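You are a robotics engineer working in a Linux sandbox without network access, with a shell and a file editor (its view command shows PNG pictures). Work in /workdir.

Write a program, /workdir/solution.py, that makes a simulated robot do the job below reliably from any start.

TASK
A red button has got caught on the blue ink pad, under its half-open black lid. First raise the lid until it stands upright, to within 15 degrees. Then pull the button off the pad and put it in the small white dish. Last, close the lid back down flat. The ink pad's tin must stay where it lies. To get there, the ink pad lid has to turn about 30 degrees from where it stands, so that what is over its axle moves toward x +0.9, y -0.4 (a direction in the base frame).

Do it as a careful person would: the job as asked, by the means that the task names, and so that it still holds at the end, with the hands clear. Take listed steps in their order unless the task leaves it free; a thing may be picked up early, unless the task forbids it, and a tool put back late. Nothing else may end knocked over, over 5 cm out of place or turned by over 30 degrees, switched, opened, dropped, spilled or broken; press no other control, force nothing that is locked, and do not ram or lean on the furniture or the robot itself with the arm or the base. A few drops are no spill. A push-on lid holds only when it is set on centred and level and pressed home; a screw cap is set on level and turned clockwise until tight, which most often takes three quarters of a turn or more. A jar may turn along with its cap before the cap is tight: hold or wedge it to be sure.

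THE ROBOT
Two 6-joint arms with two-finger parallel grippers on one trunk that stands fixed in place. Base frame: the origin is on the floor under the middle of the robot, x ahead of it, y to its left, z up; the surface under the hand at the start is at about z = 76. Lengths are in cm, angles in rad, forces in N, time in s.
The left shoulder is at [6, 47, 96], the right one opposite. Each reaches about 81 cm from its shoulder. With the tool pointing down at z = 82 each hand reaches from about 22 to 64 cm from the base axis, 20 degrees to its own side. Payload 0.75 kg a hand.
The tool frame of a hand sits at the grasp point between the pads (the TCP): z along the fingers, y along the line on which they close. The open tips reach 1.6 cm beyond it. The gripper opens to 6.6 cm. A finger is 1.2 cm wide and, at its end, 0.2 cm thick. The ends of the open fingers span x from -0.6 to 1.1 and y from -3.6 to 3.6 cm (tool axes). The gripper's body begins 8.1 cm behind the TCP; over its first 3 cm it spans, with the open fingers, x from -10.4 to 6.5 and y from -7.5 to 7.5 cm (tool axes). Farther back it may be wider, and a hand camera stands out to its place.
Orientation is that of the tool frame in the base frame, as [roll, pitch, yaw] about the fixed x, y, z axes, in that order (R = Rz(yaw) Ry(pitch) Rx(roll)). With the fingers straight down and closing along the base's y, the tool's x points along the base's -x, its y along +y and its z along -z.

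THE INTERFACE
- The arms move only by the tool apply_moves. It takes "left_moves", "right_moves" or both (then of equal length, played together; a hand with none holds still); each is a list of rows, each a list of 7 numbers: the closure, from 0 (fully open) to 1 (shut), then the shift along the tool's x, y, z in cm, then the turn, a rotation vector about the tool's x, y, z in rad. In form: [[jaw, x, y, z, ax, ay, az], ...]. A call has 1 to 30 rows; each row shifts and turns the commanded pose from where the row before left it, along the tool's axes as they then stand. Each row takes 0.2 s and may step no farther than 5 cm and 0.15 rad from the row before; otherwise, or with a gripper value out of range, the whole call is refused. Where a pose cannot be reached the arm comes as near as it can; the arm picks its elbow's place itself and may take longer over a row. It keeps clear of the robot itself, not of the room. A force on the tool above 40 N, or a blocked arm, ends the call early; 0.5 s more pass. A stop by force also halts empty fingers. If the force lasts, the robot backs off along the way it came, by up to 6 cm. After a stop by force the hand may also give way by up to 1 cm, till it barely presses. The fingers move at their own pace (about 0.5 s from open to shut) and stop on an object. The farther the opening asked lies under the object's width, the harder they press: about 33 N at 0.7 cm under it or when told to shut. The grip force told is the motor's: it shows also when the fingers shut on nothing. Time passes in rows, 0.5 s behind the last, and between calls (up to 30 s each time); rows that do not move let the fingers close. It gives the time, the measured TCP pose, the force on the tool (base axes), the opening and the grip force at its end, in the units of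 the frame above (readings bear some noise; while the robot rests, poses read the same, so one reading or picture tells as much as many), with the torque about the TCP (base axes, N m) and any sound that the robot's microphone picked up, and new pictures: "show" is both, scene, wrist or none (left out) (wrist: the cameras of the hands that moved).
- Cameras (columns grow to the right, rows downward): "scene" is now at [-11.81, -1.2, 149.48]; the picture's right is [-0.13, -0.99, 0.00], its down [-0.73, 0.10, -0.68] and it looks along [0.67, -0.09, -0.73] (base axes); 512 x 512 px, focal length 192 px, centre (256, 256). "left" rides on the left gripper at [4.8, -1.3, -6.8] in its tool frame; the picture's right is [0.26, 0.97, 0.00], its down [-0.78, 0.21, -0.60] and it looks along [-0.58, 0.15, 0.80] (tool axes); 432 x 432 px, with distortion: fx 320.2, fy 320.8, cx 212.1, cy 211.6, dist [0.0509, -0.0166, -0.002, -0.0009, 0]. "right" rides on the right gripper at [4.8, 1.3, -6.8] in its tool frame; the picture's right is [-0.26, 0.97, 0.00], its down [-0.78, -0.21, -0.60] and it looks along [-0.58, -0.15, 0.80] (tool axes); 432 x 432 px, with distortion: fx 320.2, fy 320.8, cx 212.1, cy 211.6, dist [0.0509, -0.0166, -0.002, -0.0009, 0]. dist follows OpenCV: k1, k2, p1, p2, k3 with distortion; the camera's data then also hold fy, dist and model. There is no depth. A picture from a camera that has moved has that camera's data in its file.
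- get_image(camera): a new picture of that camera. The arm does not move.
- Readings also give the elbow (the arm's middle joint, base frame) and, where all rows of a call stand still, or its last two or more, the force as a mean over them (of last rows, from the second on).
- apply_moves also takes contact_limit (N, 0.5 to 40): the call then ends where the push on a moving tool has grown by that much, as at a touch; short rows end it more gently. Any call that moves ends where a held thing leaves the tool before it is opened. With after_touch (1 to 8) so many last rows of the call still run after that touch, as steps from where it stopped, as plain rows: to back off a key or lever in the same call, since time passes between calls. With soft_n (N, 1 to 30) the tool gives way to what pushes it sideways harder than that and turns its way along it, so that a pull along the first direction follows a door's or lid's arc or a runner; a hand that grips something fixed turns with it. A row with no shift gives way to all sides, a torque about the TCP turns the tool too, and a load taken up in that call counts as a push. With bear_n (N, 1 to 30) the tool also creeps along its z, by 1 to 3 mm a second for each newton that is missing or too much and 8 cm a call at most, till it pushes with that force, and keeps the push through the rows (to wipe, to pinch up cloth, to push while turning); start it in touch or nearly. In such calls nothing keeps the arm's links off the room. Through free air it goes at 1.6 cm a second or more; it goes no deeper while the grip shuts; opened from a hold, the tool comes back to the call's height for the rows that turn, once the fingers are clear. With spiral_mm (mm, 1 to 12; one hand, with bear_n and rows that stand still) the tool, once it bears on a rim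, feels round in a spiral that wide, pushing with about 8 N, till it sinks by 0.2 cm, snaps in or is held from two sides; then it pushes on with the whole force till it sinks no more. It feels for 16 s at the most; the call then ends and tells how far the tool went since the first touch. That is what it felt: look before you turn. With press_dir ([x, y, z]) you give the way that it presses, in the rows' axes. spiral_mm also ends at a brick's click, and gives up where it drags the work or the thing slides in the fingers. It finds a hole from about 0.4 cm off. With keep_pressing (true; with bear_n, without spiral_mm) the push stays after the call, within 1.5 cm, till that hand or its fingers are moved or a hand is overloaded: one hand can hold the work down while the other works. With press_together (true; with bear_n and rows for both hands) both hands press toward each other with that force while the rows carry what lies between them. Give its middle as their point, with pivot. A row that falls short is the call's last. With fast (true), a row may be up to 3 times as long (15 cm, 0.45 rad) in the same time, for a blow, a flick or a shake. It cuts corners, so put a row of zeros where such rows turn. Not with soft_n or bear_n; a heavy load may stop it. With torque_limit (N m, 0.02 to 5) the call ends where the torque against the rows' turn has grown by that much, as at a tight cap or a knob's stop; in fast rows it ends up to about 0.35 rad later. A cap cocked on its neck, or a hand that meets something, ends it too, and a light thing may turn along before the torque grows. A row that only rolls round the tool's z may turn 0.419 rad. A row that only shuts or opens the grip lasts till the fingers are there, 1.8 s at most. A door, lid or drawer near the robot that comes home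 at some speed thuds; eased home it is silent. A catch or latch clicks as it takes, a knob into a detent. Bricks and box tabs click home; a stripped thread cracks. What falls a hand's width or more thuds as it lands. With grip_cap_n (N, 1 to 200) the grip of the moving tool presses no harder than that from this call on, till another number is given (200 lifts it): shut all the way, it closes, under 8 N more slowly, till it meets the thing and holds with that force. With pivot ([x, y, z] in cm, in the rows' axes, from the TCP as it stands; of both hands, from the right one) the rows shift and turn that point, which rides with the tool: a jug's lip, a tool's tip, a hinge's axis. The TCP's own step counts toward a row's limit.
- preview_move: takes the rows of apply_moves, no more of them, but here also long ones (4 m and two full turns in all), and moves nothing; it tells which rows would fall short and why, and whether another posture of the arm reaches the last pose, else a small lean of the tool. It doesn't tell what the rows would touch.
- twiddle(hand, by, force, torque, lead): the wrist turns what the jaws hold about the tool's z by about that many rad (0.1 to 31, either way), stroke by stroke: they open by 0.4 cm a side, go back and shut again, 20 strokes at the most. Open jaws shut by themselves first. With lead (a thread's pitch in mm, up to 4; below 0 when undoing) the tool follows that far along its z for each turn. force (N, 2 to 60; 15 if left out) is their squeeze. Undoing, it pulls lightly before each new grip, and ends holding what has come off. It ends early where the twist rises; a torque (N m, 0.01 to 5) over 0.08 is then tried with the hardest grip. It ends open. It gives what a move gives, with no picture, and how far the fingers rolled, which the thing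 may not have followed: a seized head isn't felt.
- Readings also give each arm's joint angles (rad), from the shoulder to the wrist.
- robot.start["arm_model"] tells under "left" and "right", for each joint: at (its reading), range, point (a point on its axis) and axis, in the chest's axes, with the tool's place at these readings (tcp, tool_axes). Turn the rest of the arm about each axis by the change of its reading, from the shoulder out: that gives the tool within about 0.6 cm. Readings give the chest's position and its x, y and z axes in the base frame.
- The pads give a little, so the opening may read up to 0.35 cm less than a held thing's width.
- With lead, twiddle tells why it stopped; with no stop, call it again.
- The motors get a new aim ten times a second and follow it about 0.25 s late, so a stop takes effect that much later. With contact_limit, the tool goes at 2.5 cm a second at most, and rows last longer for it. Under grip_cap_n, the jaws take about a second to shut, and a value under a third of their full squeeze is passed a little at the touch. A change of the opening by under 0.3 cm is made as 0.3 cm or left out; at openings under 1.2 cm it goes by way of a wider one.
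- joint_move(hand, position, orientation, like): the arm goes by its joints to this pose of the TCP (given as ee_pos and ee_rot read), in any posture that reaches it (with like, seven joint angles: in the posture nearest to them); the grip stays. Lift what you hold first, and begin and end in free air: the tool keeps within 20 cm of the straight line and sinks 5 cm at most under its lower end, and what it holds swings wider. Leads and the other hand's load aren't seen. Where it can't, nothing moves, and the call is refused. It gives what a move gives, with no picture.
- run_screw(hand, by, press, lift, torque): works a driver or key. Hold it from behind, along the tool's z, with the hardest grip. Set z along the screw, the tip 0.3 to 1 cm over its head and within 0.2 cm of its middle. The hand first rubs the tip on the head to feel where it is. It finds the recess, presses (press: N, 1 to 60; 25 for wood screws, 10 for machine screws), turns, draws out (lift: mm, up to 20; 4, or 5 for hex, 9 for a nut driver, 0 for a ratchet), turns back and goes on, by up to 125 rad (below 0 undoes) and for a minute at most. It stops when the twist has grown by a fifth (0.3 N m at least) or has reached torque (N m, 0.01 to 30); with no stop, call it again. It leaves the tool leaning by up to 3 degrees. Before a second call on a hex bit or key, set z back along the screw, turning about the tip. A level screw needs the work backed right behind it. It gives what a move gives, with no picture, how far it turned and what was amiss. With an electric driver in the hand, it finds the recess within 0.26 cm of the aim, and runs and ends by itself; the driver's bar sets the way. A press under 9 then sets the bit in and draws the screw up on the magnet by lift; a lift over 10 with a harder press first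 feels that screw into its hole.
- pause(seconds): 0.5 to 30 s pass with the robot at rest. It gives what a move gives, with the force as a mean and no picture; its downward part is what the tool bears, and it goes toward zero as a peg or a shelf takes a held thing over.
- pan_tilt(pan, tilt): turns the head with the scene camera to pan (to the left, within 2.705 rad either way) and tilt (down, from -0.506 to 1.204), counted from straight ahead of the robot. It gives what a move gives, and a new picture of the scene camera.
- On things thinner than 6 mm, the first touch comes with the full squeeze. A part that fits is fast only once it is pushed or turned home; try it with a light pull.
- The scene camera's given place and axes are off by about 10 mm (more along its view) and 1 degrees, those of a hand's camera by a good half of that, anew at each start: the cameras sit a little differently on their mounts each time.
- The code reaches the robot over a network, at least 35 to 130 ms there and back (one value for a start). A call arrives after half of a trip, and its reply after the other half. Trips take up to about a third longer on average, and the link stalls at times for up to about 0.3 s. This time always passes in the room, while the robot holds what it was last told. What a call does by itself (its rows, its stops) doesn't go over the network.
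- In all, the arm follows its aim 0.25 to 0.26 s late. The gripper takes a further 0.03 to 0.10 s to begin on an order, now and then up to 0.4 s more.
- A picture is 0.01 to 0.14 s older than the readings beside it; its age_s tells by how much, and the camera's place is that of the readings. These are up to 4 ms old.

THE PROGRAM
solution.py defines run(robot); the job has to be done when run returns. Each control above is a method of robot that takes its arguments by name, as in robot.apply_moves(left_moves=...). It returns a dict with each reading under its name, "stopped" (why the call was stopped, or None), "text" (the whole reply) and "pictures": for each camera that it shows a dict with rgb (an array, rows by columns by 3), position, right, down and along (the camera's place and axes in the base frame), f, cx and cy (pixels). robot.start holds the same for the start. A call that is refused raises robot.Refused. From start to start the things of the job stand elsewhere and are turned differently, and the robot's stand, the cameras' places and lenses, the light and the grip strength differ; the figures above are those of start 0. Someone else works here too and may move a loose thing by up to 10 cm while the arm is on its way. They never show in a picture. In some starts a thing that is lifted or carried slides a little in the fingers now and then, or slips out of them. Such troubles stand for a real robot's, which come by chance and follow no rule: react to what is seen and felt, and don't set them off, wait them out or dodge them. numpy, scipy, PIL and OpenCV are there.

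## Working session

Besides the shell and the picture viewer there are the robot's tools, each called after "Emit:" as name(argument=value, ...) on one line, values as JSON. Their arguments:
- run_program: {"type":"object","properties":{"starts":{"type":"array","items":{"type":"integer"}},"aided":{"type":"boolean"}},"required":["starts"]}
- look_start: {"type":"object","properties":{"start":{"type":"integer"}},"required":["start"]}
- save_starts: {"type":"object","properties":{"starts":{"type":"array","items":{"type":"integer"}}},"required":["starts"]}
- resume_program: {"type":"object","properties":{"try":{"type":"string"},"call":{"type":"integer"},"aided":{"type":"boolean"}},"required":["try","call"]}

Start 0 reads:
time_s: 0.0
left_ee_pos: [28.71, 3.9, 104.23]
left_ee_rot: [3.128, -0.007, 3.14]
left_ft_force: [-0.1, 0.1, -0.6]
left_ft_torque: [0.05, 0.01, 0.01]
left_gripper_width: 6.59
left_finger_force: 0.1
left_joint angles: [1.086, 0.489, 0.0, 0.93, 0.0, 1.738, 1.082]
left_elbow: [14.99, 29.9, 119.69]
right_ee_pos: [30.15, -18.61, 112.78]
right_ee_rot: [-3.133, -0.005, -3.14]
right_ft_force: [-0.9, -1.1, -0.3]
right_ft_torque: [0.01, -0.06, -0.01]
right_gripper_width: 6.59
right_finger_force: 0.1
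right_joint angles: [0.867, 0.082, 0.0, 1.241, -0.002, 1.829, 0.864]
right_elbow: [11.41, -40.59, 125.39]
chest position: [-0.02, -0.0, 96.01]
chest axes: [[1.0, -0.0002, 0.0], [0.0002, 1.0, 0.0], [0.0, 0.0, 1.0]]
head pan, tilt: [-0.134, 0.826]
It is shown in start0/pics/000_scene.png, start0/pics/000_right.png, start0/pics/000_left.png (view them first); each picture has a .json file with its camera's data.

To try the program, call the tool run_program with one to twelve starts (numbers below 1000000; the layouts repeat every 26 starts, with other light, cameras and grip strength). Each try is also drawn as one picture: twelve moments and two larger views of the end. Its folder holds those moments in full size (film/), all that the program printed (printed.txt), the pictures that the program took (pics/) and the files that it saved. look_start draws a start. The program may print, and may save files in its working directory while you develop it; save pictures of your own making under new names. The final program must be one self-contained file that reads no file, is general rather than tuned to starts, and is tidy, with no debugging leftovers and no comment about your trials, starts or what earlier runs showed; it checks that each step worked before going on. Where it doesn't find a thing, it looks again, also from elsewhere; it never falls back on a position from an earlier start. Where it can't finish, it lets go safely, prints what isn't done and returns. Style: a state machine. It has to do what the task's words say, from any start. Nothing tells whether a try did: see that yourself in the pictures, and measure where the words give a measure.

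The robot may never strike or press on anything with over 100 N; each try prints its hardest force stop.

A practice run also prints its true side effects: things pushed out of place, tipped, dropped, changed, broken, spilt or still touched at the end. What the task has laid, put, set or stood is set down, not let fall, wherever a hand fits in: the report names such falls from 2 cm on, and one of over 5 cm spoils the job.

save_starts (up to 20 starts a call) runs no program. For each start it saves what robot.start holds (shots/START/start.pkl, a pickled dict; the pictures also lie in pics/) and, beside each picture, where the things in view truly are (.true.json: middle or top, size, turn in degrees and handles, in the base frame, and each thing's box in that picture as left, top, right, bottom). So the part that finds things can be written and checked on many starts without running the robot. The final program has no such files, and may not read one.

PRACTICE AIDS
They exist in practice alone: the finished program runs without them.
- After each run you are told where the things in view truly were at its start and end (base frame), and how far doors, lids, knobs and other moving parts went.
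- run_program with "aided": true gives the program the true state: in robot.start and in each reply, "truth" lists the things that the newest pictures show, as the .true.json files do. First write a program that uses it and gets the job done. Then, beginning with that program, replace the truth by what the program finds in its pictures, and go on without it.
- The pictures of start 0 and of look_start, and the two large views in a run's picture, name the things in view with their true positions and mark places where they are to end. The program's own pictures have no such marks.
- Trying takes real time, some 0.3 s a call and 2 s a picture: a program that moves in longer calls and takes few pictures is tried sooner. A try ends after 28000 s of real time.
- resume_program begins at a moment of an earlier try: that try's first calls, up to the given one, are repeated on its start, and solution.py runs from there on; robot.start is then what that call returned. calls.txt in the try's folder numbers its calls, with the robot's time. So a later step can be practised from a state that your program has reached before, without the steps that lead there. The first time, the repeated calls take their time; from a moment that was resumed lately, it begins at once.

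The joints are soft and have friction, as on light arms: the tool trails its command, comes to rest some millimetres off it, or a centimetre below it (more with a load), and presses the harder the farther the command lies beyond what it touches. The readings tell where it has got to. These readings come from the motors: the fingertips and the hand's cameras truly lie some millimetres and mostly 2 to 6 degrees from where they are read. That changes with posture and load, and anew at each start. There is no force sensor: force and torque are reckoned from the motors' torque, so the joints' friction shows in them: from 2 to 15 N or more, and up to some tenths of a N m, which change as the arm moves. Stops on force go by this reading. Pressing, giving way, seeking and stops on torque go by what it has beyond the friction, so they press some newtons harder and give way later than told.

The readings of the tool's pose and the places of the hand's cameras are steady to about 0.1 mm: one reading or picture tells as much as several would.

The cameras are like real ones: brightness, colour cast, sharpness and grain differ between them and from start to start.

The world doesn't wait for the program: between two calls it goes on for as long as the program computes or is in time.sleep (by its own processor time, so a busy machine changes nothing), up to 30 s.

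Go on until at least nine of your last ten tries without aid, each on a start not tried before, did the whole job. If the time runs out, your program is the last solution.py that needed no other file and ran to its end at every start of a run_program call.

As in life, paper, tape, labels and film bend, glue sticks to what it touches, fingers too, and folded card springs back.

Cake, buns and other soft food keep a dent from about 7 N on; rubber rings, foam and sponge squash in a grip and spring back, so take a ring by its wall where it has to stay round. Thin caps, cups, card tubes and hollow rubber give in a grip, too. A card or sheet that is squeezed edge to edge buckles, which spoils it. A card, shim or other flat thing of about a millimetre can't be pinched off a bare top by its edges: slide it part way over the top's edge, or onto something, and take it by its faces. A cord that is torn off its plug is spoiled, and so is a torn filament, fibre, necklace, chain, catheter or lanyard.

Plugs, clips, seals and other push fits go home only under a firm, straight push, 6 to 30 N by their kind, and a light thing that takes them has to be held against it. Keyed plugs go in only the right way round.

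```bash
cd /workdir; ls -laR . | head -50; cat start0/pics/*.json; nproc; python3 -c "import cv2, scipy, numpy, PIL; print(cv2.__version__, scipy.__version__, numpy.__version__, PIL.__version__)"
```

```text
.:
total 16
drwxr-xr-x  4 agent agent 4096 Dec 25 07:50 .
drwxr-xr-x 22 root  root  4096 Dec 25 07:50 ..
drwxr-xr-x  2 agent agent 4096 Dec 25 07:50 pics
drwxr-xr-x  3 agent agent 4096 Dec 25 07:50 start0

./pics:
total 8
drwxr-xr-x 2 agent agent 4096 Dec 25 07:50 .
drwxr-xr-x 4 agent agent 4096 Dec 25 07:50 ..

./start0:
total 12
drwxr-xr-x 3 agent agent 4096 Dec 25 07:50 .
drwxr-xr-x 4 agent agent 4096 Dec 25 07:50 ..
drwxr-xr-x 2 agent agent 4096 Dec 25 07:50 pics

./start0/pics:
total 908
drwxr-xr-x 2 agent agent   4096 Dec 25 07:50 .
drwxr-xr-x 3 agent agent   4096 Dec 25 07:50 ..
-rw-r--r-- 1 agent agent    272 Jan  1  1970 000_left.json
-rw-r--r-- 1 agent agent 254852 Jan  1  1970 000_left.png
-rw-r--r-- 1 agent agent    275 Jan  1  1970 000_right.json
-rw-r--r-- 1 agent agent 254942 Jan  1  1970 000_right.png
-rw-r--r-- 1 agent agent    196 Jan  1  1970 000_scene.json
-rw-r--r-- 1 agent agent 391465 Jan  1  1970 000_scene.png
{"position": [24.07, 2.51, 111.04], "right": [-0.2533, 0.9673, 0.0146], "down": [0.7804, 0.1953, 0.594], "along": [0.5717, 0.162, -0.8043], "f": 320.2, "cx": 212.1, "cy": 211.6, "fy": 320.8, "dist": [0.0509, -0.0166, -0.002, -0.0009, 0], "model": "radial", "age_s": 0.025}{"position": [25.39, -17.31, 119.6], "right": [0.2548, 0.9669, -0.01], "down": [0.7787, -0.1991, 0.5949], "along": [0.5732, -0.1594, -0.8038], "f": 320.2, "cx": 212.1, "cy": 211.6, "fy": 320.8, "dist": [0.0509, -0.0166, -0.002, -0.0009, 0], "model": "radial", "age_s": 0.047}{"position": [-11.81, -1.2, 149.48], "right": [-0.1335, -0.9911, 0.0], "down": [-0.728, 0.0981, -0.6785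], "along": [0.6724, -0.0906, -0.7346], "f": 191.9, "cx": 256.0, "cy": 256.0, "age_s": 0.028}2
4.12.0 1.16.1 2.3.5 12.3.0
```

View /workdir/start0/pics/000_scene.png

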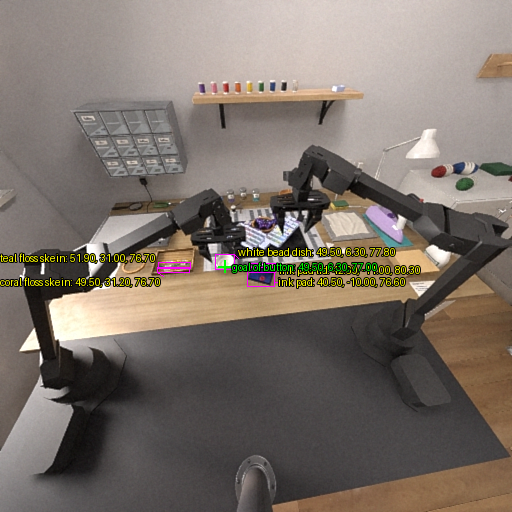

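View /workdir/start0/pics/000_right.png

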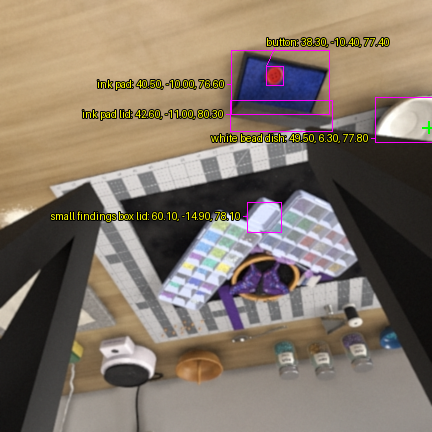

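View /workdir/start0/pics/000_left.png

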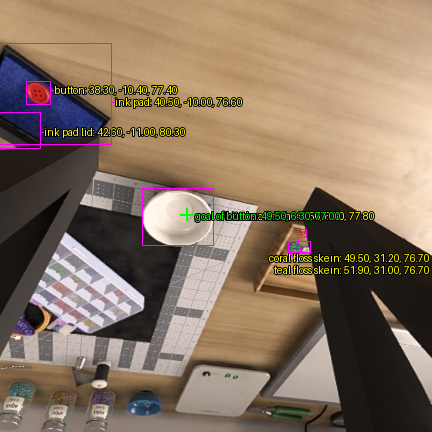

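Emit:
save_starts(starts=[0,1,2,3,4,5,6,7,8,9,10,11,12,13,14,15,16,17,18,19])

```text
shots/0: start.pkl, pics/000_scene.true.json, pics/000_right.true.json, pics/000_left.true.json
shots/1: start.pkl, pics/000_scene.true.json, pics/000_right.true.json, pics/000_left.true.json
shots/2: start.pkl, pics/000_scene.true.json, pics/000_right.true.json, pics/000_left.true.json
shots/3: start.pkl, pics/000_scene.true.json, pics/000_right.true.json, pics/000_left.true.json
shots/4: start.pkl, pics/000_scene.true.json, pics/000_right.true.json, pics/000_left.true.json
shots/5: start.pkl, pics/000_scene.true.json, pics/000_right.true.json, pics/000_left.true.json
shots/6: start.pkl, pics/000_scene.true.json, pics/000_right.true.json, pics/000_left.true.json
shots/7: start.pkl, pics/000_scene.true.json, pics/000_right.true.json, pics/000_left.true.json
shots/8: start.pkl, pics/000_scene.true.json, pics/000_right.true.json, pics/000_left.true.json
shots/9: start.pkl, pics/000_scene.true.json, pics/000_right.true.json, pics/000_left.true.json
shots/10: start.pkl, pics/000_scene.true.json, pics/000_right.true.json, pics/000_left.true.json
shots/11: start.pkl, pics/000_scene.true.json, pics/000_right.true.json, pics/000_left.true.json
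shots/12: start.pkl, pics/000_scene.true.json, pics/000_right.true.json, pics/000_left.true.json
shots/13: start.pkl, pics/000_scene.true.json, pics/000_right.true.json, pics/000_left.true.json
shots/14: start.pkl, pics/000_scene.true.json, pics/000_right.true.json, pics/000_left.true.json
shots/15: start.pkl, pics/000_scene.true.json, pics/000_right.true.json, pics/000_left.true.json
shots/16: start.pkl, pics/000_scene.true.json, pics/000_right.true.json, pics/000_left.true.json
shots/17: start.pkl, pics/000_scene.true.json, pics/000_right.true.json, pics/000_left.true.json
shots/18: start.pkl, pics/000_scene.true.json, pics/000_right.true.json, pics/000_left.true.json
shots/19: start.pkl, pics/000_scene.true.json, pics/000_right.true.json, pics/000_left.true.json
```

Emit:
look_start(start=1)

```text
time_s: 0.0
left_ee_pos: [28.71, 4.42, 104.31]
left_ee_rot: [3.131, -0.005, 3.14]
left_ft_force: [0.4, -0.6, 0.8]
left_ft_torque: [0.09, 0.03, -0.04]
left_gripper_width: 6.6
left_finger_force: 0.0
left_joint angles: [1.08, 0.466, 0.0, 0.967, 0.0, 1.721, 1.079]
left_elbow: [14.8, 30.41, 120.11]
right_ee_pos: [28.88, -20.53, 111.79]
right_ee_rot: [-3.135, -0.007, -3.14]
right_ft_force: [-0.3, -1.0, 0.6]
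right_ft_torque: [-0.01, -0.07, 0.0]
right_gripper_width: 6.6
right_finger_force: 0.0
right_joint angles: [0.857, -0.007, 0.0, 1.386, 0.002, 1.773, 0.855]
right_elbow: [9.81, -42.69, 126.02]
chest position: [-0.01, 0.0, 96.01]
chest axes: [[1.0, -0.0002, 0.0], [0.0002, 1.0, 0.0], [0.0, 0.0, 1.0]]
head pan, tilt: [-0.185, 0.853]
pictures: runs/002_start1/pics/000_scene.png, runs/002_start1/pics/000_right.png, runs/002_start1/pics/000_left.png
```

Emit:
save_starts(starts=[20,21,22,23,24,25,26,27,28,29,30,31,32,33,34,35,36,37,38,39])

```text
shots/20: start.pkl, pics/000_scene.true.json, pics/000_right.true.json, pics/000_left.true.json
shots/21: start.pkl, pics/000_scene.true.json, pics/000_right.true.json, pics/000_left.true.json
shots/22: start.pkl, pics/000_scene.true.json, pics/000_right.true.json, pics/000_left.true.json
shots/23: start.pkl, pics/000_scene.true.json, pics/000_right.true.json, pics/000_left.true.json
shots/24: start.pkl, pics/000_scene.true.json, pics/000_right.true.json, pics/000_left.true.json
shots/25: start.pkl, pics/000_scene.true.json, pics/000_right.true.json, pics/000_left.true.json
shots/26: start.pkl, pics/000_scene.true.json, pics/000_right.true.json, pics/000_left.true.json
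shots/27: start.pkl, pics/000_scene.true.json, pics/000_right.true.json, pics/000_left.true.json
shots/28: start.pkl, pics/000_scene.true.json, pics/000_right.true.json, pics/000_left.true.json
shots/29: start.pkl, pics/000_scene.true.json, pics/000_right.true.json, pics/000_left.true.json
shots/30: start.pkl, pics/000_scene.true.json, pics/000_right.true.json, pics/000_left.true.json
shots/31: start.pkl, pics/000_scene.true.json, pics/000_right.true.json, pics/000_left.true.json
shots/32: start.pkl, pics/000_scene.true.json, pics/000_right.true.json, pics/000_left.true.json
shots/33: start.pkl, pics/000_scene.true.json, pics/000_right.true.json, pics/000_left.true.json
shots/34: start.pkl, pics/000_scene.true.json, pics/000_right.true.json, pics/000_left.true.json
shots/35: start.pkl, pics/000_scene.true.json, pics/000_right.true.json, pics/000_left.true.json
shots/36: start.pkl, pics/000_scene.true.json, pics/000_right.true.json, pics/000_left.true.json
shots/37: start.pkl, pics/000_scene.true.json, pics/000_right.true.json, pics/000_left.true.json
shots/38: start.pkl, pics/000_scene.true.json, pics/000_right.true.json, pics/000_left.true.json
shots/39: start.pkl, pics/000_scene.true.json, pics/000_right.true.json, pics/000_left.true.json
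```

```bash
cd /workdir; ls shots/0 shots/0/pics; cat shots/0/pics/000_right.true.json; echo; cat shots/0/pics/000_scene.true.json; python3 -c "
import pickle
d=pickle.load(open('shots/0/start.pkl','rb'))
for k,v in d.items():
    if k=='pictures':
        for c,p in v.items(): print(c,{a:(b if a!='rgb' else b.shape) for a,b in p.items()})
    else: print(k,repr(v))
"
```

```text
shots/0:
pics
start.pkl

shots/0/pics:
000_left.json
000_left.png
000_left.true.json
000_right.json
000_right.png
000_right.true.json
000_scene.json
000_scene.png
000_scene.true.json
{"time_s": 0.0, "things": [{"name": "ink pad lid", "centre": [42.6, -11.0, 80.3], "handles": [[40.5, -10.0, 83.4]], "moves": "turns", "axis": [0.42, 0.91, 0.0], "pivot": [43.9, -11.6, 76.8], "now": 59.7, "shut_open": [0.0, 180.0], "box": [230, 100, 332, 131]}, {"name": "button", "centre": [38.3, -10.4, 77.4], "size": [2.2, 2.1, 0.4], "yaw": 10.0, "tilt": 0, "foot_top_z": [77.2, 77.6], "box": [266, 66, 283, 85]}, {"name": "bead dish", "top": [49.5, 6.3, 77.0], "size": [4.7, 4.7], "yaw": -90.0}, {"name": "ink pad", "centre": [40.5, -10.0, 76.6], "size": [11.0, 7.2, 1.2], "yaw": -115.0, "tilt": 0, "foot_top_z": [76.0, 77.2], "box": [231, 50, 329, 114]}, {"name": "white bead dish", "centre": [49.5, 6.3, 77.8], "size": [9.0, 8.8, 2.9], "yaw": -90.0, "tilt": 0, "foot_top_z": [76.3, 79.2], "box": [375, 97, 436, 142]}, {"name": "coral floss skein", "centre": [49.5, 31.2, 76.7], "size": [14.8, 1.5, 0.7], "yaw": -92.0, "tilt": 0, "foot_top_z": [76.4, 77.1]}, {"name": "small findings box lid", "centre": [60.1, -14.9, 78.1], "size": [5.3, 4.3, 0.5], "yaw": 137.0, "tilt": 0, "foot_top_z": [77.8, 78.4], "box": [247, 202, 281, 232]}, {"name": "teal floss skein", "centre": [51.9, 31.0, 76.7], "size": [14.8, 1.5, 0.7], "yaw": -89.0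, "tilt": 0, "foot_top_z": [76.4, 77.1]}]}
{"time_s": 0.0, "things": [{"name": "ink pad lid", "centre": [42.6, -11.0, 80.3], "handles": [[40.5, -10.0, 83.4]], "moves": "turns", "axis": [0.42, 0.91, 0.0], "pivot": [43.9, -11.6, 76.8], "now": 59.7, "shut_open": [0.0, 180.0], "box": [249, 263, 275, 272]}, {"name": "button", "centre": [38.3, -10.4, 77.4], "size": [2.2, 2.1, 0.4], "yaw": 10.0, "tilt": 0, "foot_top_z": [77.2, 77.6]}, {"name": "bead dish", "top": [49.5, 6.3, 77.0], "size": [4.7, 4.7], "yaw": -90.0}, {"name": "ink pad", "centre": [40.5, -10.0, 76.6], "size": [11.0, 7.2, 1.2], "yaw": -115.0, "tilt": 0, "foot_top_z": [76.0, 77.2], "box": [247, 267, 274, 286]}, {"name": "white bead dish", "centre": [49.5, 6.3, 77.8], "size": [9.0, 8.8, 2.9], "yaw": -90.0, "tilt": 0, "foot_top_z": [76.3, 79.2], "box": [215, 254, 234, 269]}, {"name": "coral floss skein", "centre": [49.5, 31.2, 76.7], "size": [14.8, 1.5, 0.7], "yaw": -92.0, "tilt": 0, "foot_top_z": [76.4, 77.1], "box": [157, 267, 189, 272]}, {"name": "small findings box lid", "centre": [60.1, -14.9, 78.1], "size": [5.3, 4.3, 0.5], "yaw": 137.0, "tilt": 0, "foot_top_z": [77.8, 78.4]}, {"name": "teal floss skein", "centre": [51.9, 31.0, 76.7], "size": [14.8, 1.5, 0.7], "yaw": -89.0, "tilt": 0, "foot_top_z": [76.4, 77.1], "box": [158, 262, 190, 268]}]}stopped None
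text 'time_s: 0.0\nleft_ee_pos: [28.71, 3.9, 104.23]\nleft_ee_rot: [3.128, -0.007, 3.14]\nleft_ft_force: [-0.1, 0.1, -0.6]\nleft_ft_torque: [0.05, 0.01, 0.01]\nleft_gripper_width: 6.59\nleft_finger_force: 0.1\nleft_joint angles: [1.086, 0.489, 0.0, 0.93, 0.0, 1.738, 1.082]\nleft_elbow: [14.99, 29.9, 119.69]\nright_ee_pos: [30.15, -18.61, 112.78]\nright_ee_rot: [-3.133, -0.005, -3.14]\nright_ft_force: [-0.9, -1.1, -0.3]\nright_ft_torque: [0.01, -0.06, -0.01]\nright_gripper_width: 6.59\nright_finger_force: 0.1\nright_joint angles: [0.867, 0.082, 0.0, 1.241, -0.002, 1.829, 0.864]\nright_elbow: [11.41, -40.59, 125.39]\nchest position: [-0.02, -0.0, 96.01]\nchest axes: [[1.0, -0.0002, 0.0], [0.0002, 1.0, 0.0], [0.0, 0.0, 1.0]]\nhead pan, tilt: [-0.134, 0.826]'
time_s 0.0
left_ee_pos [28.71, 3.9, 104.23]
left_ee_rot [3.128, -0.007, 3.14]
left_ft_force [-0.1, 0.1, -0.6]
left_ft_torque [0.05, 0.01, 0.01]
left_gripper_width 6.59
left_finger_force 0.1
left_joint angles [1.086, 0.489, 0.0, 0.93, 0.0, 1.738, 1.082]
left_elbow [14.99, 29.9, 119.69]
right_ee_pos [30.15, -18.61, 112.78]
right_ee_rot [-3.133, -0.005, -3.14]
right_ft_force [-0.9, -1.1, -0.3]
right_ft_torque [0.01, -0.06, -0.01]
right_gripper_width 6.59
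right_finger_force 0.1
right_joint angles [0.867, 0.082, 0.0, 1.241, -0.002, 1.829, 0.864]
right_elbow [11.41, -40.59, 125.39]
chest position [-0.02, -0.0, 96.01]
chest axes [[1.0, -0.0002, 0.0], [0.0002, 1.0, 0.0], [0.0, 0.0, 1.0]]
head pan, tilt [-0.134, 0.826]
scene {'position': array([-11.81,  -1.2 , 149.48]), 'right': array([-0.1335, -0.9911,  0.    ]), 'down': array([-0.728 ,  0.0981, -0.6785]), 'along': array([ 0.6724, -0.0906, -0.7346]), 'f': 191.9, 'cx': 256.0, 'cy': 256.0, 'age_s': 0.028, 'rgb': (512, 512, 3)}
right {'position': array([ 25.39, -17.31, 119.6 ]), 'right': array([ 0.2548,  0.9669, -0.01  ]), 'down': array([ 0.7787, -0.1991,  0.5949]), 'along': array([ 0.5732, -0.1594, -0.8038]), 'f': 320.2, 'cx': 212.1, 'cy': 211.6, 'fy': 320.8, 'dist': array([ 0.0509, -0.0166, -0.002 , -0.0009,  0.    ]), 'model': 'radial', 'age_s': 0.047, 'rgb': (432, 432, 3)}
left {'position': array([ 24.07,   2.51, 111.04]), 'right': array([-0.2533,  0.9673,  0.0146]), 'down': array([0.7804, 0.1953, 0.594 ]), 'along': array([ 0.5717,  0.162 , -0.8043]), 'f': 320.2, 'cx': 212.1, 'cy': 211.6, 'fy': 320.8, 'dist': array([ 0.0509, -0.0166, -0.002 , -0.0009,  0.    ]), 'model': 'radial', 'age_s': 0.025, 'rgb': (432, 432, 3)}
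arm_model {'left': {'at': [1.08559, 0.48956, 0.0, 0.92991, 0.0007, 1.73748, 1.08245], 'range': [[-3.05433, 3.05433], [-1.81514, 1.22173], [0.0, 0.0], [0.03491, 3.10669], [-3.05433, 3.05433], [-1.8326, 2.19911], [-3.05433, 3.05433]], 'point': [[6.0, 47.0, -4.8], [6.0, 47.0, 0.0], [6.0, 47.0, 0.0], [15.03, 29.87, 23.68], [24.25, 12.38, 26.69], [28.86, 3.64, 28.2], [28.78, 3.78, 17.73]], 'axis': [[0.0, 0.0, -1.0], [0.8846, 0.4664, 0.0], [0.0, 0.0, 0.0], [0.8846, 0.4664, 0.0], [-0.4611, 0.8744, -0.1508], [0.8846, 0.4663, -0.0007], [0.0077, -0.0132, 0.9999]], 'slides': [False, False, False, False, False, False, False], 'tcp': [28.72, 3.9, 8.23], 'tool_axes': [[-1.0, 0.0024, 0.007], [0.0025, 0.9999, 0.0132], [-0.0069, 0.0132, -0.9999]]}, 'right': {'at': [0.86725, 0.08238, 0.0, 1.2411, -0.00175, 1.82858, 0.86429], 'range': [[-3.05433, 3.05433], [-1.81514, 1.22173], [0.0, 0.0], [0.03491, 3.10669], [-3.05433, 3.05433], [-1.8326, 2.19911], [-3.05433, 3.05433]], 'point': [[6.0, -47.0, -4.81], [6.0, -47.0, 0.0], [6.0, -47.0, 0.0], [11.44, -40.59, 29.41], [23.98, -25.8, 34.3], [30.25, -18.41, 36.75], [30.2, -18.51, 26.28]], 'axis': [[0.0, 0.0, 1.0], [-0.7625, 0.6469, 0.0], [0.0, 0.0, 0.0], [-0.7625, 0.6469, 0.0], [0.6273, 0.7394, 0.2448], [-0.7623, 0.6473, -0.0017], [-0.0055, -0.009, -0.9999]], 'slides': [False, False, False, False, False, False, False], 'tcp': [30.15, -18.59, 16.78], 'tool_axes': [[-1.0, -0.0017, 0.0047], [-0.0018, 1.0, -0.009], [-0.0047, -0.009, -0.9999]]}}
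```

```bash
cd /workdir; cat > tab.py <<'E'
import json,pickle,numpy as np,glob
for s in range(40):
    T={}
    for c in ['scene','right','left']:
        for t in json.load(open(f'shots/{s}/pics/000_{c}.true.json'))['things']:
            T.setdefault(t['name'],t)
    d=pickle.load(open(f'shots/{s}/start.pkl','rb'))
    l=T.get('ink pad lid');p=T.get('ink pad');b=T.get('button');w=T.get('white bead dish')
    print(s,'pad',p['centre'],p['size'],p['yaw'],'lid',l['now'],l['axis'],l['pivot'],l['handles'],'btn',b and (b['centre'],b['size']),'dish',w and (w['centre'],w['size']), 'L',d['left_ee_pos'],'R',d['right_ee_pos'])
    print('     ',[ (k,v.get('centre')) for k,v in T.items() if k not in('ink pad lid','ink pad','button','white bead dish','bead dish')])
E
python3 tab.py
python3 - <<'E'
from PIL import Image
import os
os.makedirs('/workdir/my',exist_ok=True)
for cam,sz in (('scene',512),('right',432),('left',432)):
  for k,(a,b) in enumerate(((0,12),(12,26))):
    n=b-a
    im=Image.new('RGB',(4*sz,((n+3)//4)*sz))
    for i in range(a,b):
        im.paste(Image.open(f'/workdir/shots/{i}/pics/000_{cam}.png'),(((i-a)%4)*sz,((i-a)//4)*sz))
    im.save(f'/workdir/my/m_{cam}_{k}.png')
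E
```

```text
0 pad [40.5, -10.0, 76.6] [11.0, 7.2, 1.2] -115.0 lid 59.7 [0.42, 0.91, 0.0] [43.9, -11.6, 76.8] [[40.5, -10.0, 83.4]] btn ([38.3, -10.4, 77.4], [2.2, 2.1, 0.4]) dish ([49.5, 6.3, 77.8], [9.0, 8.8, 2.9]) L [28.71, 3.9, 104.23] R [30.15, -18.61, 112.78]
      [('coral floss skein', [49.5, 31.2, 76.7]), ('small findings box lid', [60.1, -14.9, 78.1]), ('teal floss skein', [51.9, 31.0, 76.7])]
1 pad [40.5, -10.0, 76.6] [11.0, 7.2, 1.2] -115.0 lid 59.7 [0.42, 0.91, 0.0] [43.9, -11.6, 76.8] [[40.5, -10.0, 83.4]] btn ([39.3, -13.4, 77.4], [2.2, 2.1, 0.4]) dish ([49.5, 6.3, 77.8], [9.0, 8.8, 2.9]) L [28.71, 4.42, 104.31] R [28.88, -20.53, 111.79]
      [('coral floss skein', [49.5, 31.2, 76.7]), ('teal floss skein', [51.9, 31.0, 76.7]), ('small findings box lid', [60.1, -14.9, 78.1])]
2 pad [40.5, -5.0, 76.6] [11.0, 7.2, 1.2] -115.0 lid 59.7 [0.42, 0.91, 0.0] [43.9, -6.6, 76.8] [[40.5, -5.0, 83.4]] btn ([40.8, -3.8, 77.4], [2.2, 2.1, 0.4]) dish ([49.5, 11.3, 77.8], [9.0, 8.8, 2.9]) L [34.14, 9.41, 104.34] R [27.18, -10.03, 108.89]
      [('coral floss skein', [49.5, 36.2, 76.7]), ('small findings box lid', [60.1, -9.8, 78.1]), ('teal floss skein', [51.9, 36.0, 76.7]), ('small findings box', [60.1, -9.8, 77.3]), ('yellow floss skein', [54.3, 35.8, 76.7]), ('floss tray', [54.5, 36.0, 77.1]), ('seed bead organiser lid', [67.8, -1.0, 78.6]), ('seed bead organiser', [67.9, -1.0, 77.5])]
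3 pad [40.5, -10.0, 76.6] [11.0, 7.2, 1.2] -115.0 lid 59.7 [0.42, 0.91, 0.0] [43.9, -11.6, 76.8] [[40.5, -10.0, 83.4]] btn ([38.7, -11.1, 77.4], [2.2, 2.1, 0.4]) dish ([49.5, 6.3, 77.8], [9.0, 8.8, 2.9]) L [33.82, 10.6, 104.36] R [28.19, -21.42, 115.41]
      [('coral floss skein', [49.5, 31.2, 76.7]), ('teal floss skein', [51.9, 31.0, 76.7]), ('yellow floss skein', [54.3, 30.8, 76.7]), ('floss tray', [54.5, 31.0, 77.1]), ('small findings box lid', [60.1, -14.9, 78.1])]
4 pad [40.5, 0.0, 76.6] [11.0, 7.2, 1.2] -115.0 lid 59.7 [0.42, 0.91, 0.0] [43.9, -1.6, 76.8] [[40.5, 0.0, 83.4]] btn ([41.6, 2.1, 77.4], [2.2, 2.1, 0.4]) dish ([49.5, 16.3, 77.8], [9.0, 8.8, 2.9]) L [31.83, 15.58, 104.39] R [34.14, -9.13, 104.24]
      [('small findings box lid', [60.1, -4.8, 78.1]), ('small findings box', [60.1, -4.8, 77.3]), ('coral floss skein', [49.5, 41.2, 76.7]), ('teal floss skein', [51.9, 41.0, 76.7]), ('yellow floss skein', [54.3, 40.8, 76.7]), ('black felt sheet', [67.4, -4.8, 76.4]), ('floss tray', [54.5, 41.0, 77.1]), ('seed bead organiser lid', [67.8, 4.0, 78.6]), ('cut bead organiser lid', [69.7, -17.3, 78.6])]
5 pad [40.5, -10.0, 76.6] [11.0, 7.2, 1.2] -115.0 lid 59.7 [0.42, 0.91, 0.0] [43.9, -11.6, 76.8] [[40.5, -10.0, 83.4]] btn ([40.3, -12.7, 77.4], [2.2, 2.1, 0.4]) dish ([49.5, 6.3, 77.8], [9.0, 8.8, 2.9]) L [34.51, 8.22, 104.31] R [28.29, -21.34, 113.27]
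      [('coral floss skein', [49.5, 31.2, 76.7]), ('teal floss skein', [51.9, 31.0, 76.7]), ('yellow floss skein', [54.3, 30.8, 76.7]), ('floss tray', [54.5, 31.0, 77.1]), ('small findings box lid', [60.1, -14.9, 78.1]), ('small findings box', [60.1, -14.9, 77.3]), ('seed bead organiser lid', [67.8, -6.0, 78.6])]
6 pad [40.5, -10.0, 76.6] [11.0, 7.2, 1.2] -115.0 lid 59.7 [0.42, 0.91, 0.0] [43.9, -11.6, 76.8] [[40.5, -10.0, 83.4]] btn ([38.3, -11.7, 77.4], [2.2, 2.1, 0.4]) dish ([49.5, 6.3, 77.8], [9.0, 8.8, 2.9]) L [28.77, 3.92, 104.19] R [29.25, -19.98, 111.77]
      [('coral floss skein', [49.5, 31.2, 76.7])]
7 pad [40.5, -15.0, 76.6] [11.0, 7.2, 1.2] -115.0 lid 59.7 [0.42, 0.91, 0.0] [43.9, -16.6, 76.8] [[40.5, -15.0, 83.4]] btn ([38.5, -17.2, 77.4], [2.2, 2.1, 0.4]) dish ([49.5, 1.3, 77.8], [9.0, 8.8, 2.9]) L [28.92, 2.23, 104.21] R [29.87, -29.34, 114.81]
      [('coral floss skein', [49.5, 26.2, 76.7]), ('teal floss skein', [51.9, 26.0, 76.7]), ('yellow floss skein', [54.3, 25.8, 76.7]), ('floss tray', [54.5, 26.0, 77.1])]
8 pad [40.5, -10.0, 76.6] [11.0, 7.2, 1.2] -115.0 lid 59.7 [0.42, 0.91, 0.0] [43.9, -11.6, 76.8] [[40.5, -10.0, 83.4]] btn None dish ([49.5, 6.3, 77.8], [9.0, 8.8, 2.9]) L [33.74, 10.89, 104.39] R [40.15, -31.84, 104.41]
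      [("tailor's chalk", [56.2, -49.4, 76.3]), ('coral floss skein', [49.5, 31.2, 76.7]), ('teal floss skein', [51.9, 31.0, 76.7]), ('cut bead organiser lid', [69.7, -27.3, 78.6]), ('yellow floss skein', [54.3, 30.8, 76.7]), ('floss tray', [54.5, 31.0, 77.1]), ('cut bead organiser', [69.8, -27.2, 77.5]), ('black felt sheet', [67.4, -14.8, 76.4]), ('grid mat', [70.8, -15.0, 76.1])]
9 pad [40.5, -10.0, 76.6] [11.0, 7.2, 1.2] -115.0 lid 59.7 [0.42, 0.91, 0.0] [43.9, -11.6, 76.8] [[40.5, -10.0, 83.4]] btn ([41.8, -7.0, 77.4], [2.2, 2.1, 0.4]) dish ([49.5, 6.3, 77.8], [9.0, 8.8, 2.9]) L [28.68, 4.35, 104.25] R [33.22, -25.45, 104.47]
      [('small findings box lid', [60.1, -14.8, 78.1]), ('small findings box', [60.1, -14.8, 77.3]), ("tailor's chalk", [56.2, -49.3, 76.3]), ('coral floss skein', [49.5, 31.2, 76.7]), ('cut bead organiser lid', [69.7, -27.3, 78.6])]
10 pad [40.5, -15.0, 76.6] [11.0, 7.2, 1.2] -115.0 lid 59.7 [0.42, 0.91, 0.0] [43.9, -16.6, 76.8] [[40.5, -15.0, 83.4]] btn ([39.5, -15.8, 77.4], [2.2, 2.1, 0.4]) dish ([49.5, 1.3, 77.8], [9.0, 8.8, 2.9]) L [28.93, 1.52, 104.15] R [34.3, -23.99, 106.51]
      [('small findings box lid', [60.1, -19.8, 78.1]), ('small findings box', [60.1, -19.8, 77.3]), ('coral floss skein', [49.5, 26.2, 76.7]), ('teal floss skein', [51.9, 26.0, 76.7]), ('yellow floss skein', [54.3, 25.8, 76.7]), ('floss tray', [54.5, 26.0, 77.1]), ('black felt sheet', [67.4, -19.8, 76.4])]
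11 pad [40.5, -10.0, 76.6] [11.0, 7.2, 1.2] -115.0 lid 59.7 [0.42, 0.91, 0.0] [43.9, -11.6, 76.8] [[40.5, -10.0, 83.4]] btn ([39.4, -12.5, 77.4], [2.2, 2.1, 0.4]) dish ([49.5, 6.3, 77.8], [9.0, 8.8, 2.9]) L [28.36, 6.21, 104.28] R [34.24, -24.07, 109.59]
      [('small findings box lid', [60.1, -14.8, 78.1]), ('small findings box', [60.1, -14.8, 77.3]), ('coral floss skein', [49.5, 31.2, 76.7]), ('teal floss skein', [51.9, 31.0, 76.7])]
12 pad [40.5, -10.0, 76.6] [11.0, 7.2, 1.2] -115.0 lid 59.7 [0.42, 0.91, 0.0] [43.9, -11.6, 76.8] [[40.5, -10.0, 83.4]] btn ([40.5, -12.9, 77.4], [2.2, 2.1, 0.4]) dish ([49.5, 6.3, 77.8], [9.0, 8.8, 2.9]) L [33.99, 10.08, 104.36] R [28.83, -20.61, 112.0]
      [('coral floss skein', [49.5, 31.2, 76.7]), ('teal floss skein', [51.9, 31.0, 76.7]), ('yellow floss skein', [54.3, 30.8, 76.7]), ('floss tray', [54.5, 31.0, 77.1]), ('small findings box lid', [60.1, -14.9, 78.1])]
13 pad [40.5, -5.0, 76.6] [11.0, 7.2, 1.2] -115.0 lid 59.7 [0.42, 0.91, 0.0] [43.9, -6.6, 76.8] [[40.5, -5.0, 83.4]] btn ([42.1, -2.9, 77.4], [2.2, 2.1, 0.4]) dish ([49.5, 11.3, 77.8], [9.0, 8.8, 2.9]) L [31.74, 15.78, 104.36] R [31.18, -16.83, 110.97]
      [('coral floss skein', [49.5, 36.2, 76.7]), ('teal floss skein', [51.9, 36.0, 76.7]), ('yellow floss skein', [54.3, 35.8, 76.7]), ('floss tray', [54.5, 36.0, 77.1]), ('small findings box lid', [60.1, -9.8, 78.1])]
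14 pad [40.5, -10.0, 76.6] [11.0, 7.2, 1.2] -115.0 lid 59.7 [0.42, 0.91, 0.0] [43.9, -11.6, 76.8] [[40.5, -10.0, 83.4]] btn ([42.7, -6.8, 77.4], [2.2, 2.1, 0.4]) dish ([49.5, 6.3, 77.8], [9.0, 8.8, 2.9]) L [28.57, 4.77, 104.26] R [35.16, -22.72, 107.01]
      [('small findings box lid', [60.1, -14.8, 78.1]), ('small findings box', [60.1, -14.8, 77.3]), ('coral floss skein', [49.5, 31.2, 76.7]), ('teal floss skein', [51.9, 31.0, 76.7])]
15 pad [40.5, 0.0, 76.6] [11.0, 7.2, 1.2] -115.0 lid 59.7 [0.42, 0.91, 0.0] [43.9, -1.6, 76.8] [[40.5, 0.0, 83.4]] btn ([40.6, 0.1, 77.4], [2.2, 2.1, 0.4]) dish ([49.5, 16.3, 77.8], [9.0, 8.8, 2.9]) L [36.25, 20.8, 104.43] R [34.5, -8.05, 104.3]
      [('small findings box lid', [60.1, -4.9, 78.1]), ('coral floss skein', [49.5, 41.2, 76.7]), ('small findings box', [60.1, -4.9, 77.3]), ('teal floss skein', [51.9, 41.0, 76.7]), ('yellow floss skein', [54.3, 40.8, 76.7]), ('floss tray', [54.5, 41.0, 77.1]), ('black felt sheet', [67.4, -4.8, 76.4]), ('seed bead organiser lid', [67.8, 4.0, 78.6]), ('seed bead organiser', [67.9, 4.0, 77.5])]
16 pad [40.5, -10.0, 76.6] [11.0, 7.2, 1.2] -115.0 lid 59.7 [0.42, 0.91, 0.0] [43.9, -11.6, 76.8] [[40.5, -10.0, 83.4]] btn ([40.5, -11.2, 77.4], [2.2, 2.1, 0.4]) dish ([49.5, 6.3, 77.8], [9.0, 8.8, 2.9]) L [27.73, 8.4, 106.58] R [28.36, -21.21, 111.9]
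      [('coral floss skein', [49.5, 31.2, 76.7]), ('teal floss skein', [51.9, 31.0, 76.7])]
17 pad [40.5, 0.0, 76.6] [11.0, 7.2, 1.2] -115.0 lid 59.7 [0.42, 0.91, 0.0] [43.9, -1.6, 76.8] [[40.5, 0.0, 83.4]] btn ([40.1, 2.5, 77.4], [2.2, 2.1, 0.4]) dish ([49.5, 16.3, 77.8], [9.0, 8.8, 2.9]) L [29.84, 19.23, 110.86] R [28.05, -7.33, 106.38]
      [('small findings box lid', [60.1, -4.9, 78.1]), ('small findings box', [60.1, -4.9, 77.3])]
18 pad [40.5, -10.0, 76.6] [11.0, 7.2, 1.2] -115.0 lid 59.7 [0.42, 0.91, 0.0] [43.9, -11.6, 76.8] [[40.5, -10.0, 83.4]] btn ([38.2, -10.8, 77.4], [2.2, 2.1, 0.4]) dish ([49.5, 6.3, 77.8], [9.0, 8.8, 2.9]) L [28.74, 3.97, 104.23] R [30.17, -18.53, 108.79]
      [('small findings box lid', [60.1, -14.9, 78.1]), ('small findings box', [60.1, -14.9, 77.3])]
19 pad [40.5, -10.0, 76.6] [11.0, 7.2, 1.2] -115.0 lid 59.7 [0.42, 0.91, 0.0] [43.9, -11.6, 76.8] [[40.5, -10.0, 83.4]] btn ([38.2, -13.2, 77.4], [2.2, 2.1, 0.4]) dish ([49.5, 6.3, 77.8], [9.0, 8.8, 2.9]) L [34.12, 9.47, 104.21] R [41.1, -26.42, 104.42]
      [('small findings box lid', [60.1, -14.9, 78.1]), ('small findings box', [60.1, -14.9, 77.3]), ('coral floss skein', [49.5, 31.2, 76.7]), ('cut bead organiser lid', [69.7, -27.3, 78.6]), ('teal floss skein', [51.9, 31.0, 76.7]), ('cut bead organiser', [69.8, -27.2, 77.5]), ("tailor's chalk", [56.2, -49.4, 76.3]), ('black felt sheet', [67.4, -14.8, 76.4]), ('yellow floss skein', [54.3, 30.8, 76.7]), ('floss tray', [54.5, 31.0, 77.1]), ('seed bead organiser lid', [67.8, -6.0, 78.6])]
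20 pad [40.5, 0.0, 76.6] [11.0, 7.2, 1.2] -115.0 lid 59.7 [0.42, 0.91, 0.0] [43.9, -1.6, 76.8] [[40.5, 0.0, 83.4]] btn ([40.4, 0.2, 77.4], [2.2, 2.1, 0.4]) dish ([49.5, 16.3, 77.8], [9.0, 8.8, 2.9]) L [31.53, 16.16, 104.38] R [32.66, -13.69, 104.37]
      [('small findings box lid', [60.1, -4.8, 78.1]), ('small findings box', [60.1, -4.8, 77.3]), ('coral floss skein', [49.5, 41.2, 76.7]), ('teal floss skein', [51.9, 41.0, 76.7]), ('yellow floss skein', [54.3, 40.8, 76.7]), ('floss tray', [54.5, 41.0, 77.1]), ("tailor's chalk", [56.2, -39.3, 76.3])]
21 pad [40.5, -15.0, 76.6] [11.0, 7.2, 1.2] -115.0 lid 59.7 [0.42, 0.91, 0.0] [43.8, -16.6, 76.8] [[40.5, -15.0, 83.4]] btn ([37.2, -17.5, 77.4], [2.2, 2.1, 0.4]) dish ([49.5, 1.3, 77.8], [9.0, 8.8, 2.9]) L [28.82, 3.28, 104.29] R [30.35, -28.82, 112.16]
      [('coral floss skein', [49.5, 26.2, 76.7]), ('teal floss skein', [51.9, 26.0, 76.7]), ('yellow floss skein', [54.3, 25.8, 76.7]), ('floss tray', [54.5, 26.0, 77.1])]
22 pad [40.5, -10.0, 76.6] [11.0, 7.2, 1.2] -115.0 lid 59.7 [0.42, 0.91, 0.0] [43.9, -11.6, 76.8] [[40.5, -10.0, 83.4]] btn ([39.7, -13.4, 77.4], [2.2, 2.1, 0.4]) dish ([49.5, 6.3, 77.8], [9.0, 8.8, 2.9]) L [28.28, 6.53, 109.84] R [35.54, -22.1, 107.61]
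      [('small findings box lid', [60.1, -14.8, 78.1]), ('small findings box', [60.1, -14.8, 77.3])]
23 pad [40.5, -15.0, 76.6] [11.0, 7.2, 1.2] -115.0 lid 59.7 [0.42, 0.91, 0.0] [43.8, -16.6, 76.8] [[40.5, -15.0, 83.4]] btn ([40.7, -11.8, 77.4], [2.2, 2.1, 0.4]) dish ([49.5, 1.3, 77.8], [9.0, 8.8, 2.9]) L [28.5, 5.64, 108.35] R [32.97, -25.74, 104.52]
      [('small findings box lid', [60.1, -19.9, 78.1]), ('small findings box', [60.1, -19.9, 77.3]), ('coral floss skein', [49.5, 26.2, 76.7]), ('teal floss skein', [51.9, 26.0, 76.7])]
24 pad [40.5, -10.0, 76.6] [11.0, 7.2, 1.2] -115.0 lid 59.7 [0.42, 0.91, 0.0] [43.9, -11.6, 76.8] [[40.5, -10.0, 83.4]] btn ([41.8, -8.8, 77.4], [2.2, 2.1, 0.4]) dish ([49.5, 6.3, 77.8], [9.0, 8.8, 2.9]) L [28.69, 4.43, 106.73] R [31.43, -16.35, 104.45]
      [('small findings box lid', [60.1, -14.8, 78.1]), ('small findings box', [60.1, -14.8, 77.3])]
25 pad [40.5, -10.0, 76.6] [11.0, 7.2, 1.2] -115.0 lid 59.7 [0.42, 0.91, 0.0] [43.9, -11.6, 76.8] [[40.5, -10.0, 83.4]] btn ([41.0, -10.6, 77.4], [2.2, 2.1, 0.4]) dish ([49.5, 6.3, 77.8], [9.0, 8.8, 2.9]) L [28.57, 4.88, 104.24] R [36.55, -20.25, 104.42]
      [('small findings box lid', [60.1, -14.8, 78.1]), ('small findings box', [60.1, -14.8, 77.3]), ('black felt sheet', [67.4, -14.8, 76.4]), ('cut bead organiser lid', [69.7, -27.3, 78.6]), ('seed bead organiser lid', [67.8, -6.0, 78.6]), ('coral floss skein', [49.5, 31.2, 76.7]), ('cut bead organiser', [69.8, -27.2, 77.5]), ('seed bead organiser', [67.9, -6.0, 77.5]), ('teal floss skein', [51.9, 31.0, 76.7]), ('grid mat', [70.8, -15.0, 76.1]), ("tailor's chalk", [56.2, -49.3, 76.3])]
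26 pad [40.5, -10.0, 76.6] [11.0, 7.2, 1.2] -115.0 lid 59.7 [0.42, 0.91, 0.0] [43.9, -11.6, 76.8] [[40.5, -10.0, 83.4]] btn ([38.3, -10.4, 77.4], [2.2, 2.1, 0.4]) dish ([49.5, 6.3, 77.8], [9.0, 8.8, 2.9]) L [27.66, 8.71, 108.79] R [32.87, -25.9, 111.4]
      [('small findings box lid', [60.1, -14.9, 78.1]), ('coral floss skein', [49.5, 31.2, 76.7])]
27 pad [40.5, -10.0, 76.6] [11.0, 7.2, 1.2] -115.0 lid 59.7 [0.42, 0.91, 0.0] [43.9, -11.6, 76.8] [[40.5, -10.0, 83.4]] btn ([39.3, -13.4, 77.4], [2.2, 2.1, 0.4]) dish ([49.5, 6.3, 77.8], [9.0, 8.8, 2.9]) L [34.42, 8.41, 104.29] R [31.25, -16.71, 109.91]
      [('coral floss skein', [49.5, 31.2, 76.7]), ('teal floss skein', [51.9, 31.0, 76.7]), ('yellow floss skein', [54.3, 30.8, 76.7]), ('floss tray', [54.5, 31.0, 77.1]), ('small findings box lid', [60.1, -14.8, 78.1]), ('small findings box', [60.1, -14.8, 77.3]), ('seed bead organiser lid', [67.8, -6.0, 78.6]), ('seed bead organiser', [67.9, -6.0, 77.5])]
28 pad [40.5, -5.0, 76.6] [11.0, 7.2, 1.2] -115.0 lid 59.7 [0.42, 0.91, 0.0] [43.9, -6.6, 76.8] [[40.5, -5.0, 83.4]] btn ([40.8, -3.8, 77.4], [2.2, 2.1, 0.4]) dish ([49.5, 11.3, 77.8], [9.0, 8.8, 2.9]) L [31.97, 15.14, 104.49] R [26.84, -11.03, 110.22]
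      [('coral floss skein', [49.5, 36.2, 76.7]), ('teal floss skein', [51.9, 36.0, 76.7]), ('yellow floss skein', [54.3, 35.8, 76.7]), ('floss tray', [54.5, 36.0, 77.1])]
29 pad [40.5, -10.0, 76.6] [11.0, 7.2, 1.2] -115.0 lid 59.7 [0.42, 0.91, 0.0] [43.9, -11.6, 76.8] [[40.5, -10.0, 83.4]] btn ([38.7, -11.1, 77.4], [2.2, 2.1, 0.4]) dish ([49.5, 6.3, 77.8], [9.0, 8.8, 2.9]) L [34.12, 9.58, 104.26] R [30.88, -17.33, 109.67]
      [('coral floss skein', [49.5, 31.2, 76.7]), ('teal floss skein', [51.9, 31.0, 76.7]), ('yellow floss skein', [54.3, 30.8, 76.7]), ('floss tray', [54.5, 31.0, 77.1]), ('small findings box lid', [60.1, -14.8, 78.1]), ('small findings box', [60.1, -14.8, 77.3]), ('seed bead organiser lid', [67.8, -6.0, 78.6])]
30 pad [40.5, 0.0, 76.6] [11.0, 7.2, 1.2] -115.0 lid 59.7 [0.42, 0.91, 0.0] [43.9, -1.6, 76.8] [[40.5, 0.0, 83.4]] btn ([41.6, 2.1, 77.4], [2.2, 2.1, 0.4]) dish ([49.5, 16.3, 77.8], [9.0, 8.8, 2.9]) L [30.46, 18.13, 108.47] R [32.69, -13.41, 104.36]
      [('small findings box lid', [60.1, -4.8, 78.1]), ('small findings box', [60.1, -4.8, 77.3]), ('coral floss skein', [49.5, 41.2, 76.7]), ('teal floss skein', [51.9, 41.0, 76.7])]
31 pad [40.5, -10.0, 76.6] [11.0, 7.2, 1.2] -115.0 lid 59.7 [0.42, 0.91, 0.0] [43.9, -11.6, 76.8] [[40.5, -10.0, 83.4]] btn ([40.3, -12.7, 77.4], [2.2, 2.1, 0.4]) dish ([49.5, 6.3, 77.8], [9.0, 8.8, 2.9]) L [28.38, 6.29, 104.3] R [29.87, -19.05, 113.94]
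      [('coral floss skein', [49.5, 31.2, 76.7]), ('teal floss skein', [51.9, 31.0, 76.7])]
32 pad [40.5, -10.0, 76.6] [11.0, 7.2, 1.2] -115.0 lid 59.7 [0.42, 0.91, 0.0] [43.9, -11.6, 76.8] [[40.5, -10.0, 83.4]] btn ([38.3, -11.7, 77.4], [2.2, 2.1, 0.4]) dish ([49.5, 6.3, 77.8], [9.0, 8.8, 2.9]) L [28.54, 5.34, 104.21] R [32.86, -25.93, 111.71]
      [('coral floss skein', [49.5, 31.2, 76.7]), ('teal floss skein', [51.9, 31.0, 76.7]), ('small findings box lid', [60.1, -14.9, 78.1])]
33 pad [40.5, -15.0, 76.6] [11.0, 7.2, 1.2] -115.0 lid 59.7 [0.42, 0.91, 0.0] [43.9, -16.6, 76.8] [[40.5, -15.0, 83.4]] btn ([38.5, -17.2, 77.4], [2.2, 2.1, 0.4]) dish ([49.5, 1.3, 77.8], [9.0, 8.8, 2.9]) L [28.96, 1.0, 104.21] R [42.3, -42.57, 109.77]
      [("tailor's chalk", [56.2, -54.3, 76.3]), ('coral floss skein', [49.5, 26.2, 76.7]), ('cut bead organiser lid', [69.7, -32.3, 78.6]), ('small findings box lid', [60.1, -19.8, 78.1]), ('teal floss skein', [51.9, 26.0, 76.7]), ('small findings box', [60.1, -19.8, 77.3]), ('cut bead organiser', [69.8, -32.2, 77.5]), ('yellow floss skein', [54.3, 25.8, 76.7])]
34 pad [40.5, -10.0, 76.6] [11.0, 7.2, 1.2] -115.0 lid 59.7 [0.42, 0.91, 0.0] [43.9, -11.6, 76.8] [[40.5, -10.0, 83.4]] btn ([37.7, -12.3, 77.4], [2.2, 2.1, 0.4]) dish ([49.5, 6.3, 77.8], [9.0, 8.8, 2.9]) L [27.55, 9.16, 110.71] R [36.29, -27.29, 104.45]
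      [('small findings box lid', [60.1, -14.9, 78.1]), ('small findings box', [60.1, -14.9, 77.3]), ("tailor's chalk", [56.2, -49.4, 76.3]), ('cut bead organiser lid', [69.7, -27.3, 78.6]), ('cut bead organiser', [69.8, -27.2, 77.5]), ('black felt sheet', [67.4, -14.8, 76.4])]
35 pad [40.5, -10.0, 76.6] [11.0, 7.2, 1.2] -115.0 lid 59.7 [0.42, 0.91, 0.0] [43.9, -11.6, 76.8] [[40.5, -10.0, 83.4]] btn ([41.8, -7.0, 77.4], [2.2, 2.1, 0.4]) dish ([49.5, 6.3, 77.8], [9.0, 8.8, 2.9]) L [28.37, 6.22, 108.87] R [36.62, -20.24, 104.37]
      [('small findings box lid', [60.1, -14.9, 78.1]), ('small findings box', [60.1, -14.9, 77.3]), ('black felt sheet', [67.4, -14.8, 76.4]), ('cut bead organiser lid', [69.7, -27.3, 78.6]), ('seed bead organiser lid', [67.8, -6.0, 78.6]), ('cut bead organiser', [69.8, -27.2, 77.5]), ('seed bead organiser', [67.9, -6.0, 77.5]), ('grid mat', [70.8, -15.0, 76.1])]
36 pad [40.5, -15.0, 76.6] [11.0, 7.2, 1.2] -115.0 lid 59.7 [0.42, 0.91, 0.0] [43.8, -16.6, 76.8] [[40.5, -15.0, 83.4]] btn ([39.5, -15.8, 77.4], [2.2, 2.1, 0.4]) dish ([49.5, 1.3, 77.8], [9.0, 8.8, 2.9]) L [28.76, 3.69, 104.26] R [27.6, -22.23, 113.92]
      [('coral floss skein', [49.5, 26.2, 76.7]), ('teal floss skein', [51.9, 26.0, 76.7]), ('yellow floss skein', [54.3, 25.8, 76.7]), ('floss tray', [54.5, 26.0, 77.1])]
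37 pad [40.5, -10.0, 76.6] [11.0, 7.2, 1.2] -115.0 lid 59.7 [0.42, 0.91, 0.0] [43.9, -11.6, 76.8] [[40.5, -10.0, 83.4]] btn ([39.4, -12.5, 77.4], [2.2, 2.1, 0.4]) dish ([49.5, 6.3, 77.8], [9.0, 8.8, 2.9]) L [28.47, 5.72, 104.33] R [30.49, -18.07, 112.89]
      [('coral floss skein', [49.5, 31.2, 76.7]), ('teal floss skein', [51.9, 31.0, 76.7])]
38 pad [40.5, -10.0, 76.6] [11.0, 7.2, 1.2] -115.0 lid 59.7 [0.42, 0.91, 0.0] [43.9, -11.6, 76.8] [[40.5, -10.0, 83.4]] btn ([40.5, -12.9, 77.4], [2.2, 2.1, 0.4]) dish ([49.5, 6.3, 77.8], [9.0, 8.8, 2.9]) L [28.7, 4.39, 106.5] R [35.52, -22.07, 104.4]
      [('small findings box lid', [60.1, -14.8, 78.1]), ('small findings box', [60.1, -14.8, 77.3]), ('cut bead organiser lid', [69.7, -27.3, 78.6]), ('black felt sheet', [67.4, -14.8, 76.4]), ('cut bead organiser', [69.8, -27.2, 77.5]), ("tailor's chalk", [56.2, -49.3, 76.3]), ('seed bead organiser lid', [67.8, -6.0, 78.6]), ('coral floss skein', [49.5, 31.2, 76.7])]
39 pad [40.5, -5.0, 76.6] [11.0, 7.2, 1.2] -115.0 lid 59.7 [0.42, 0.91, 0.0] [43.9, -6.6, 76.8] [[40.5, -5.0, 83.4]] btn ([42.1, -2.9, 77.4], [2.2, 2.1, 0.4]) dish ([49.5, 11.3, 77.8], [9.0, 8.8, 2.9]) L [33.53, 11.46, 104.23] R [30.72, -17.66, 108.71]
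      [('coral floss skein', [49.5, 36.2, 76.7]), ('teal floss skein', [51.9, 36.0, 76.7]), ('yellow floss skein', [54.3, 35.8, 76.7]), ('small findings box lid', [60.1, -9.9, 78.1]), ('floss tray', [54.5, 36.0, 77.1]), ('small findings box', [60.1, -9.9, 77.3]), ('seed bead organiser lid', [67.8, -1.0, 78.6])]
```

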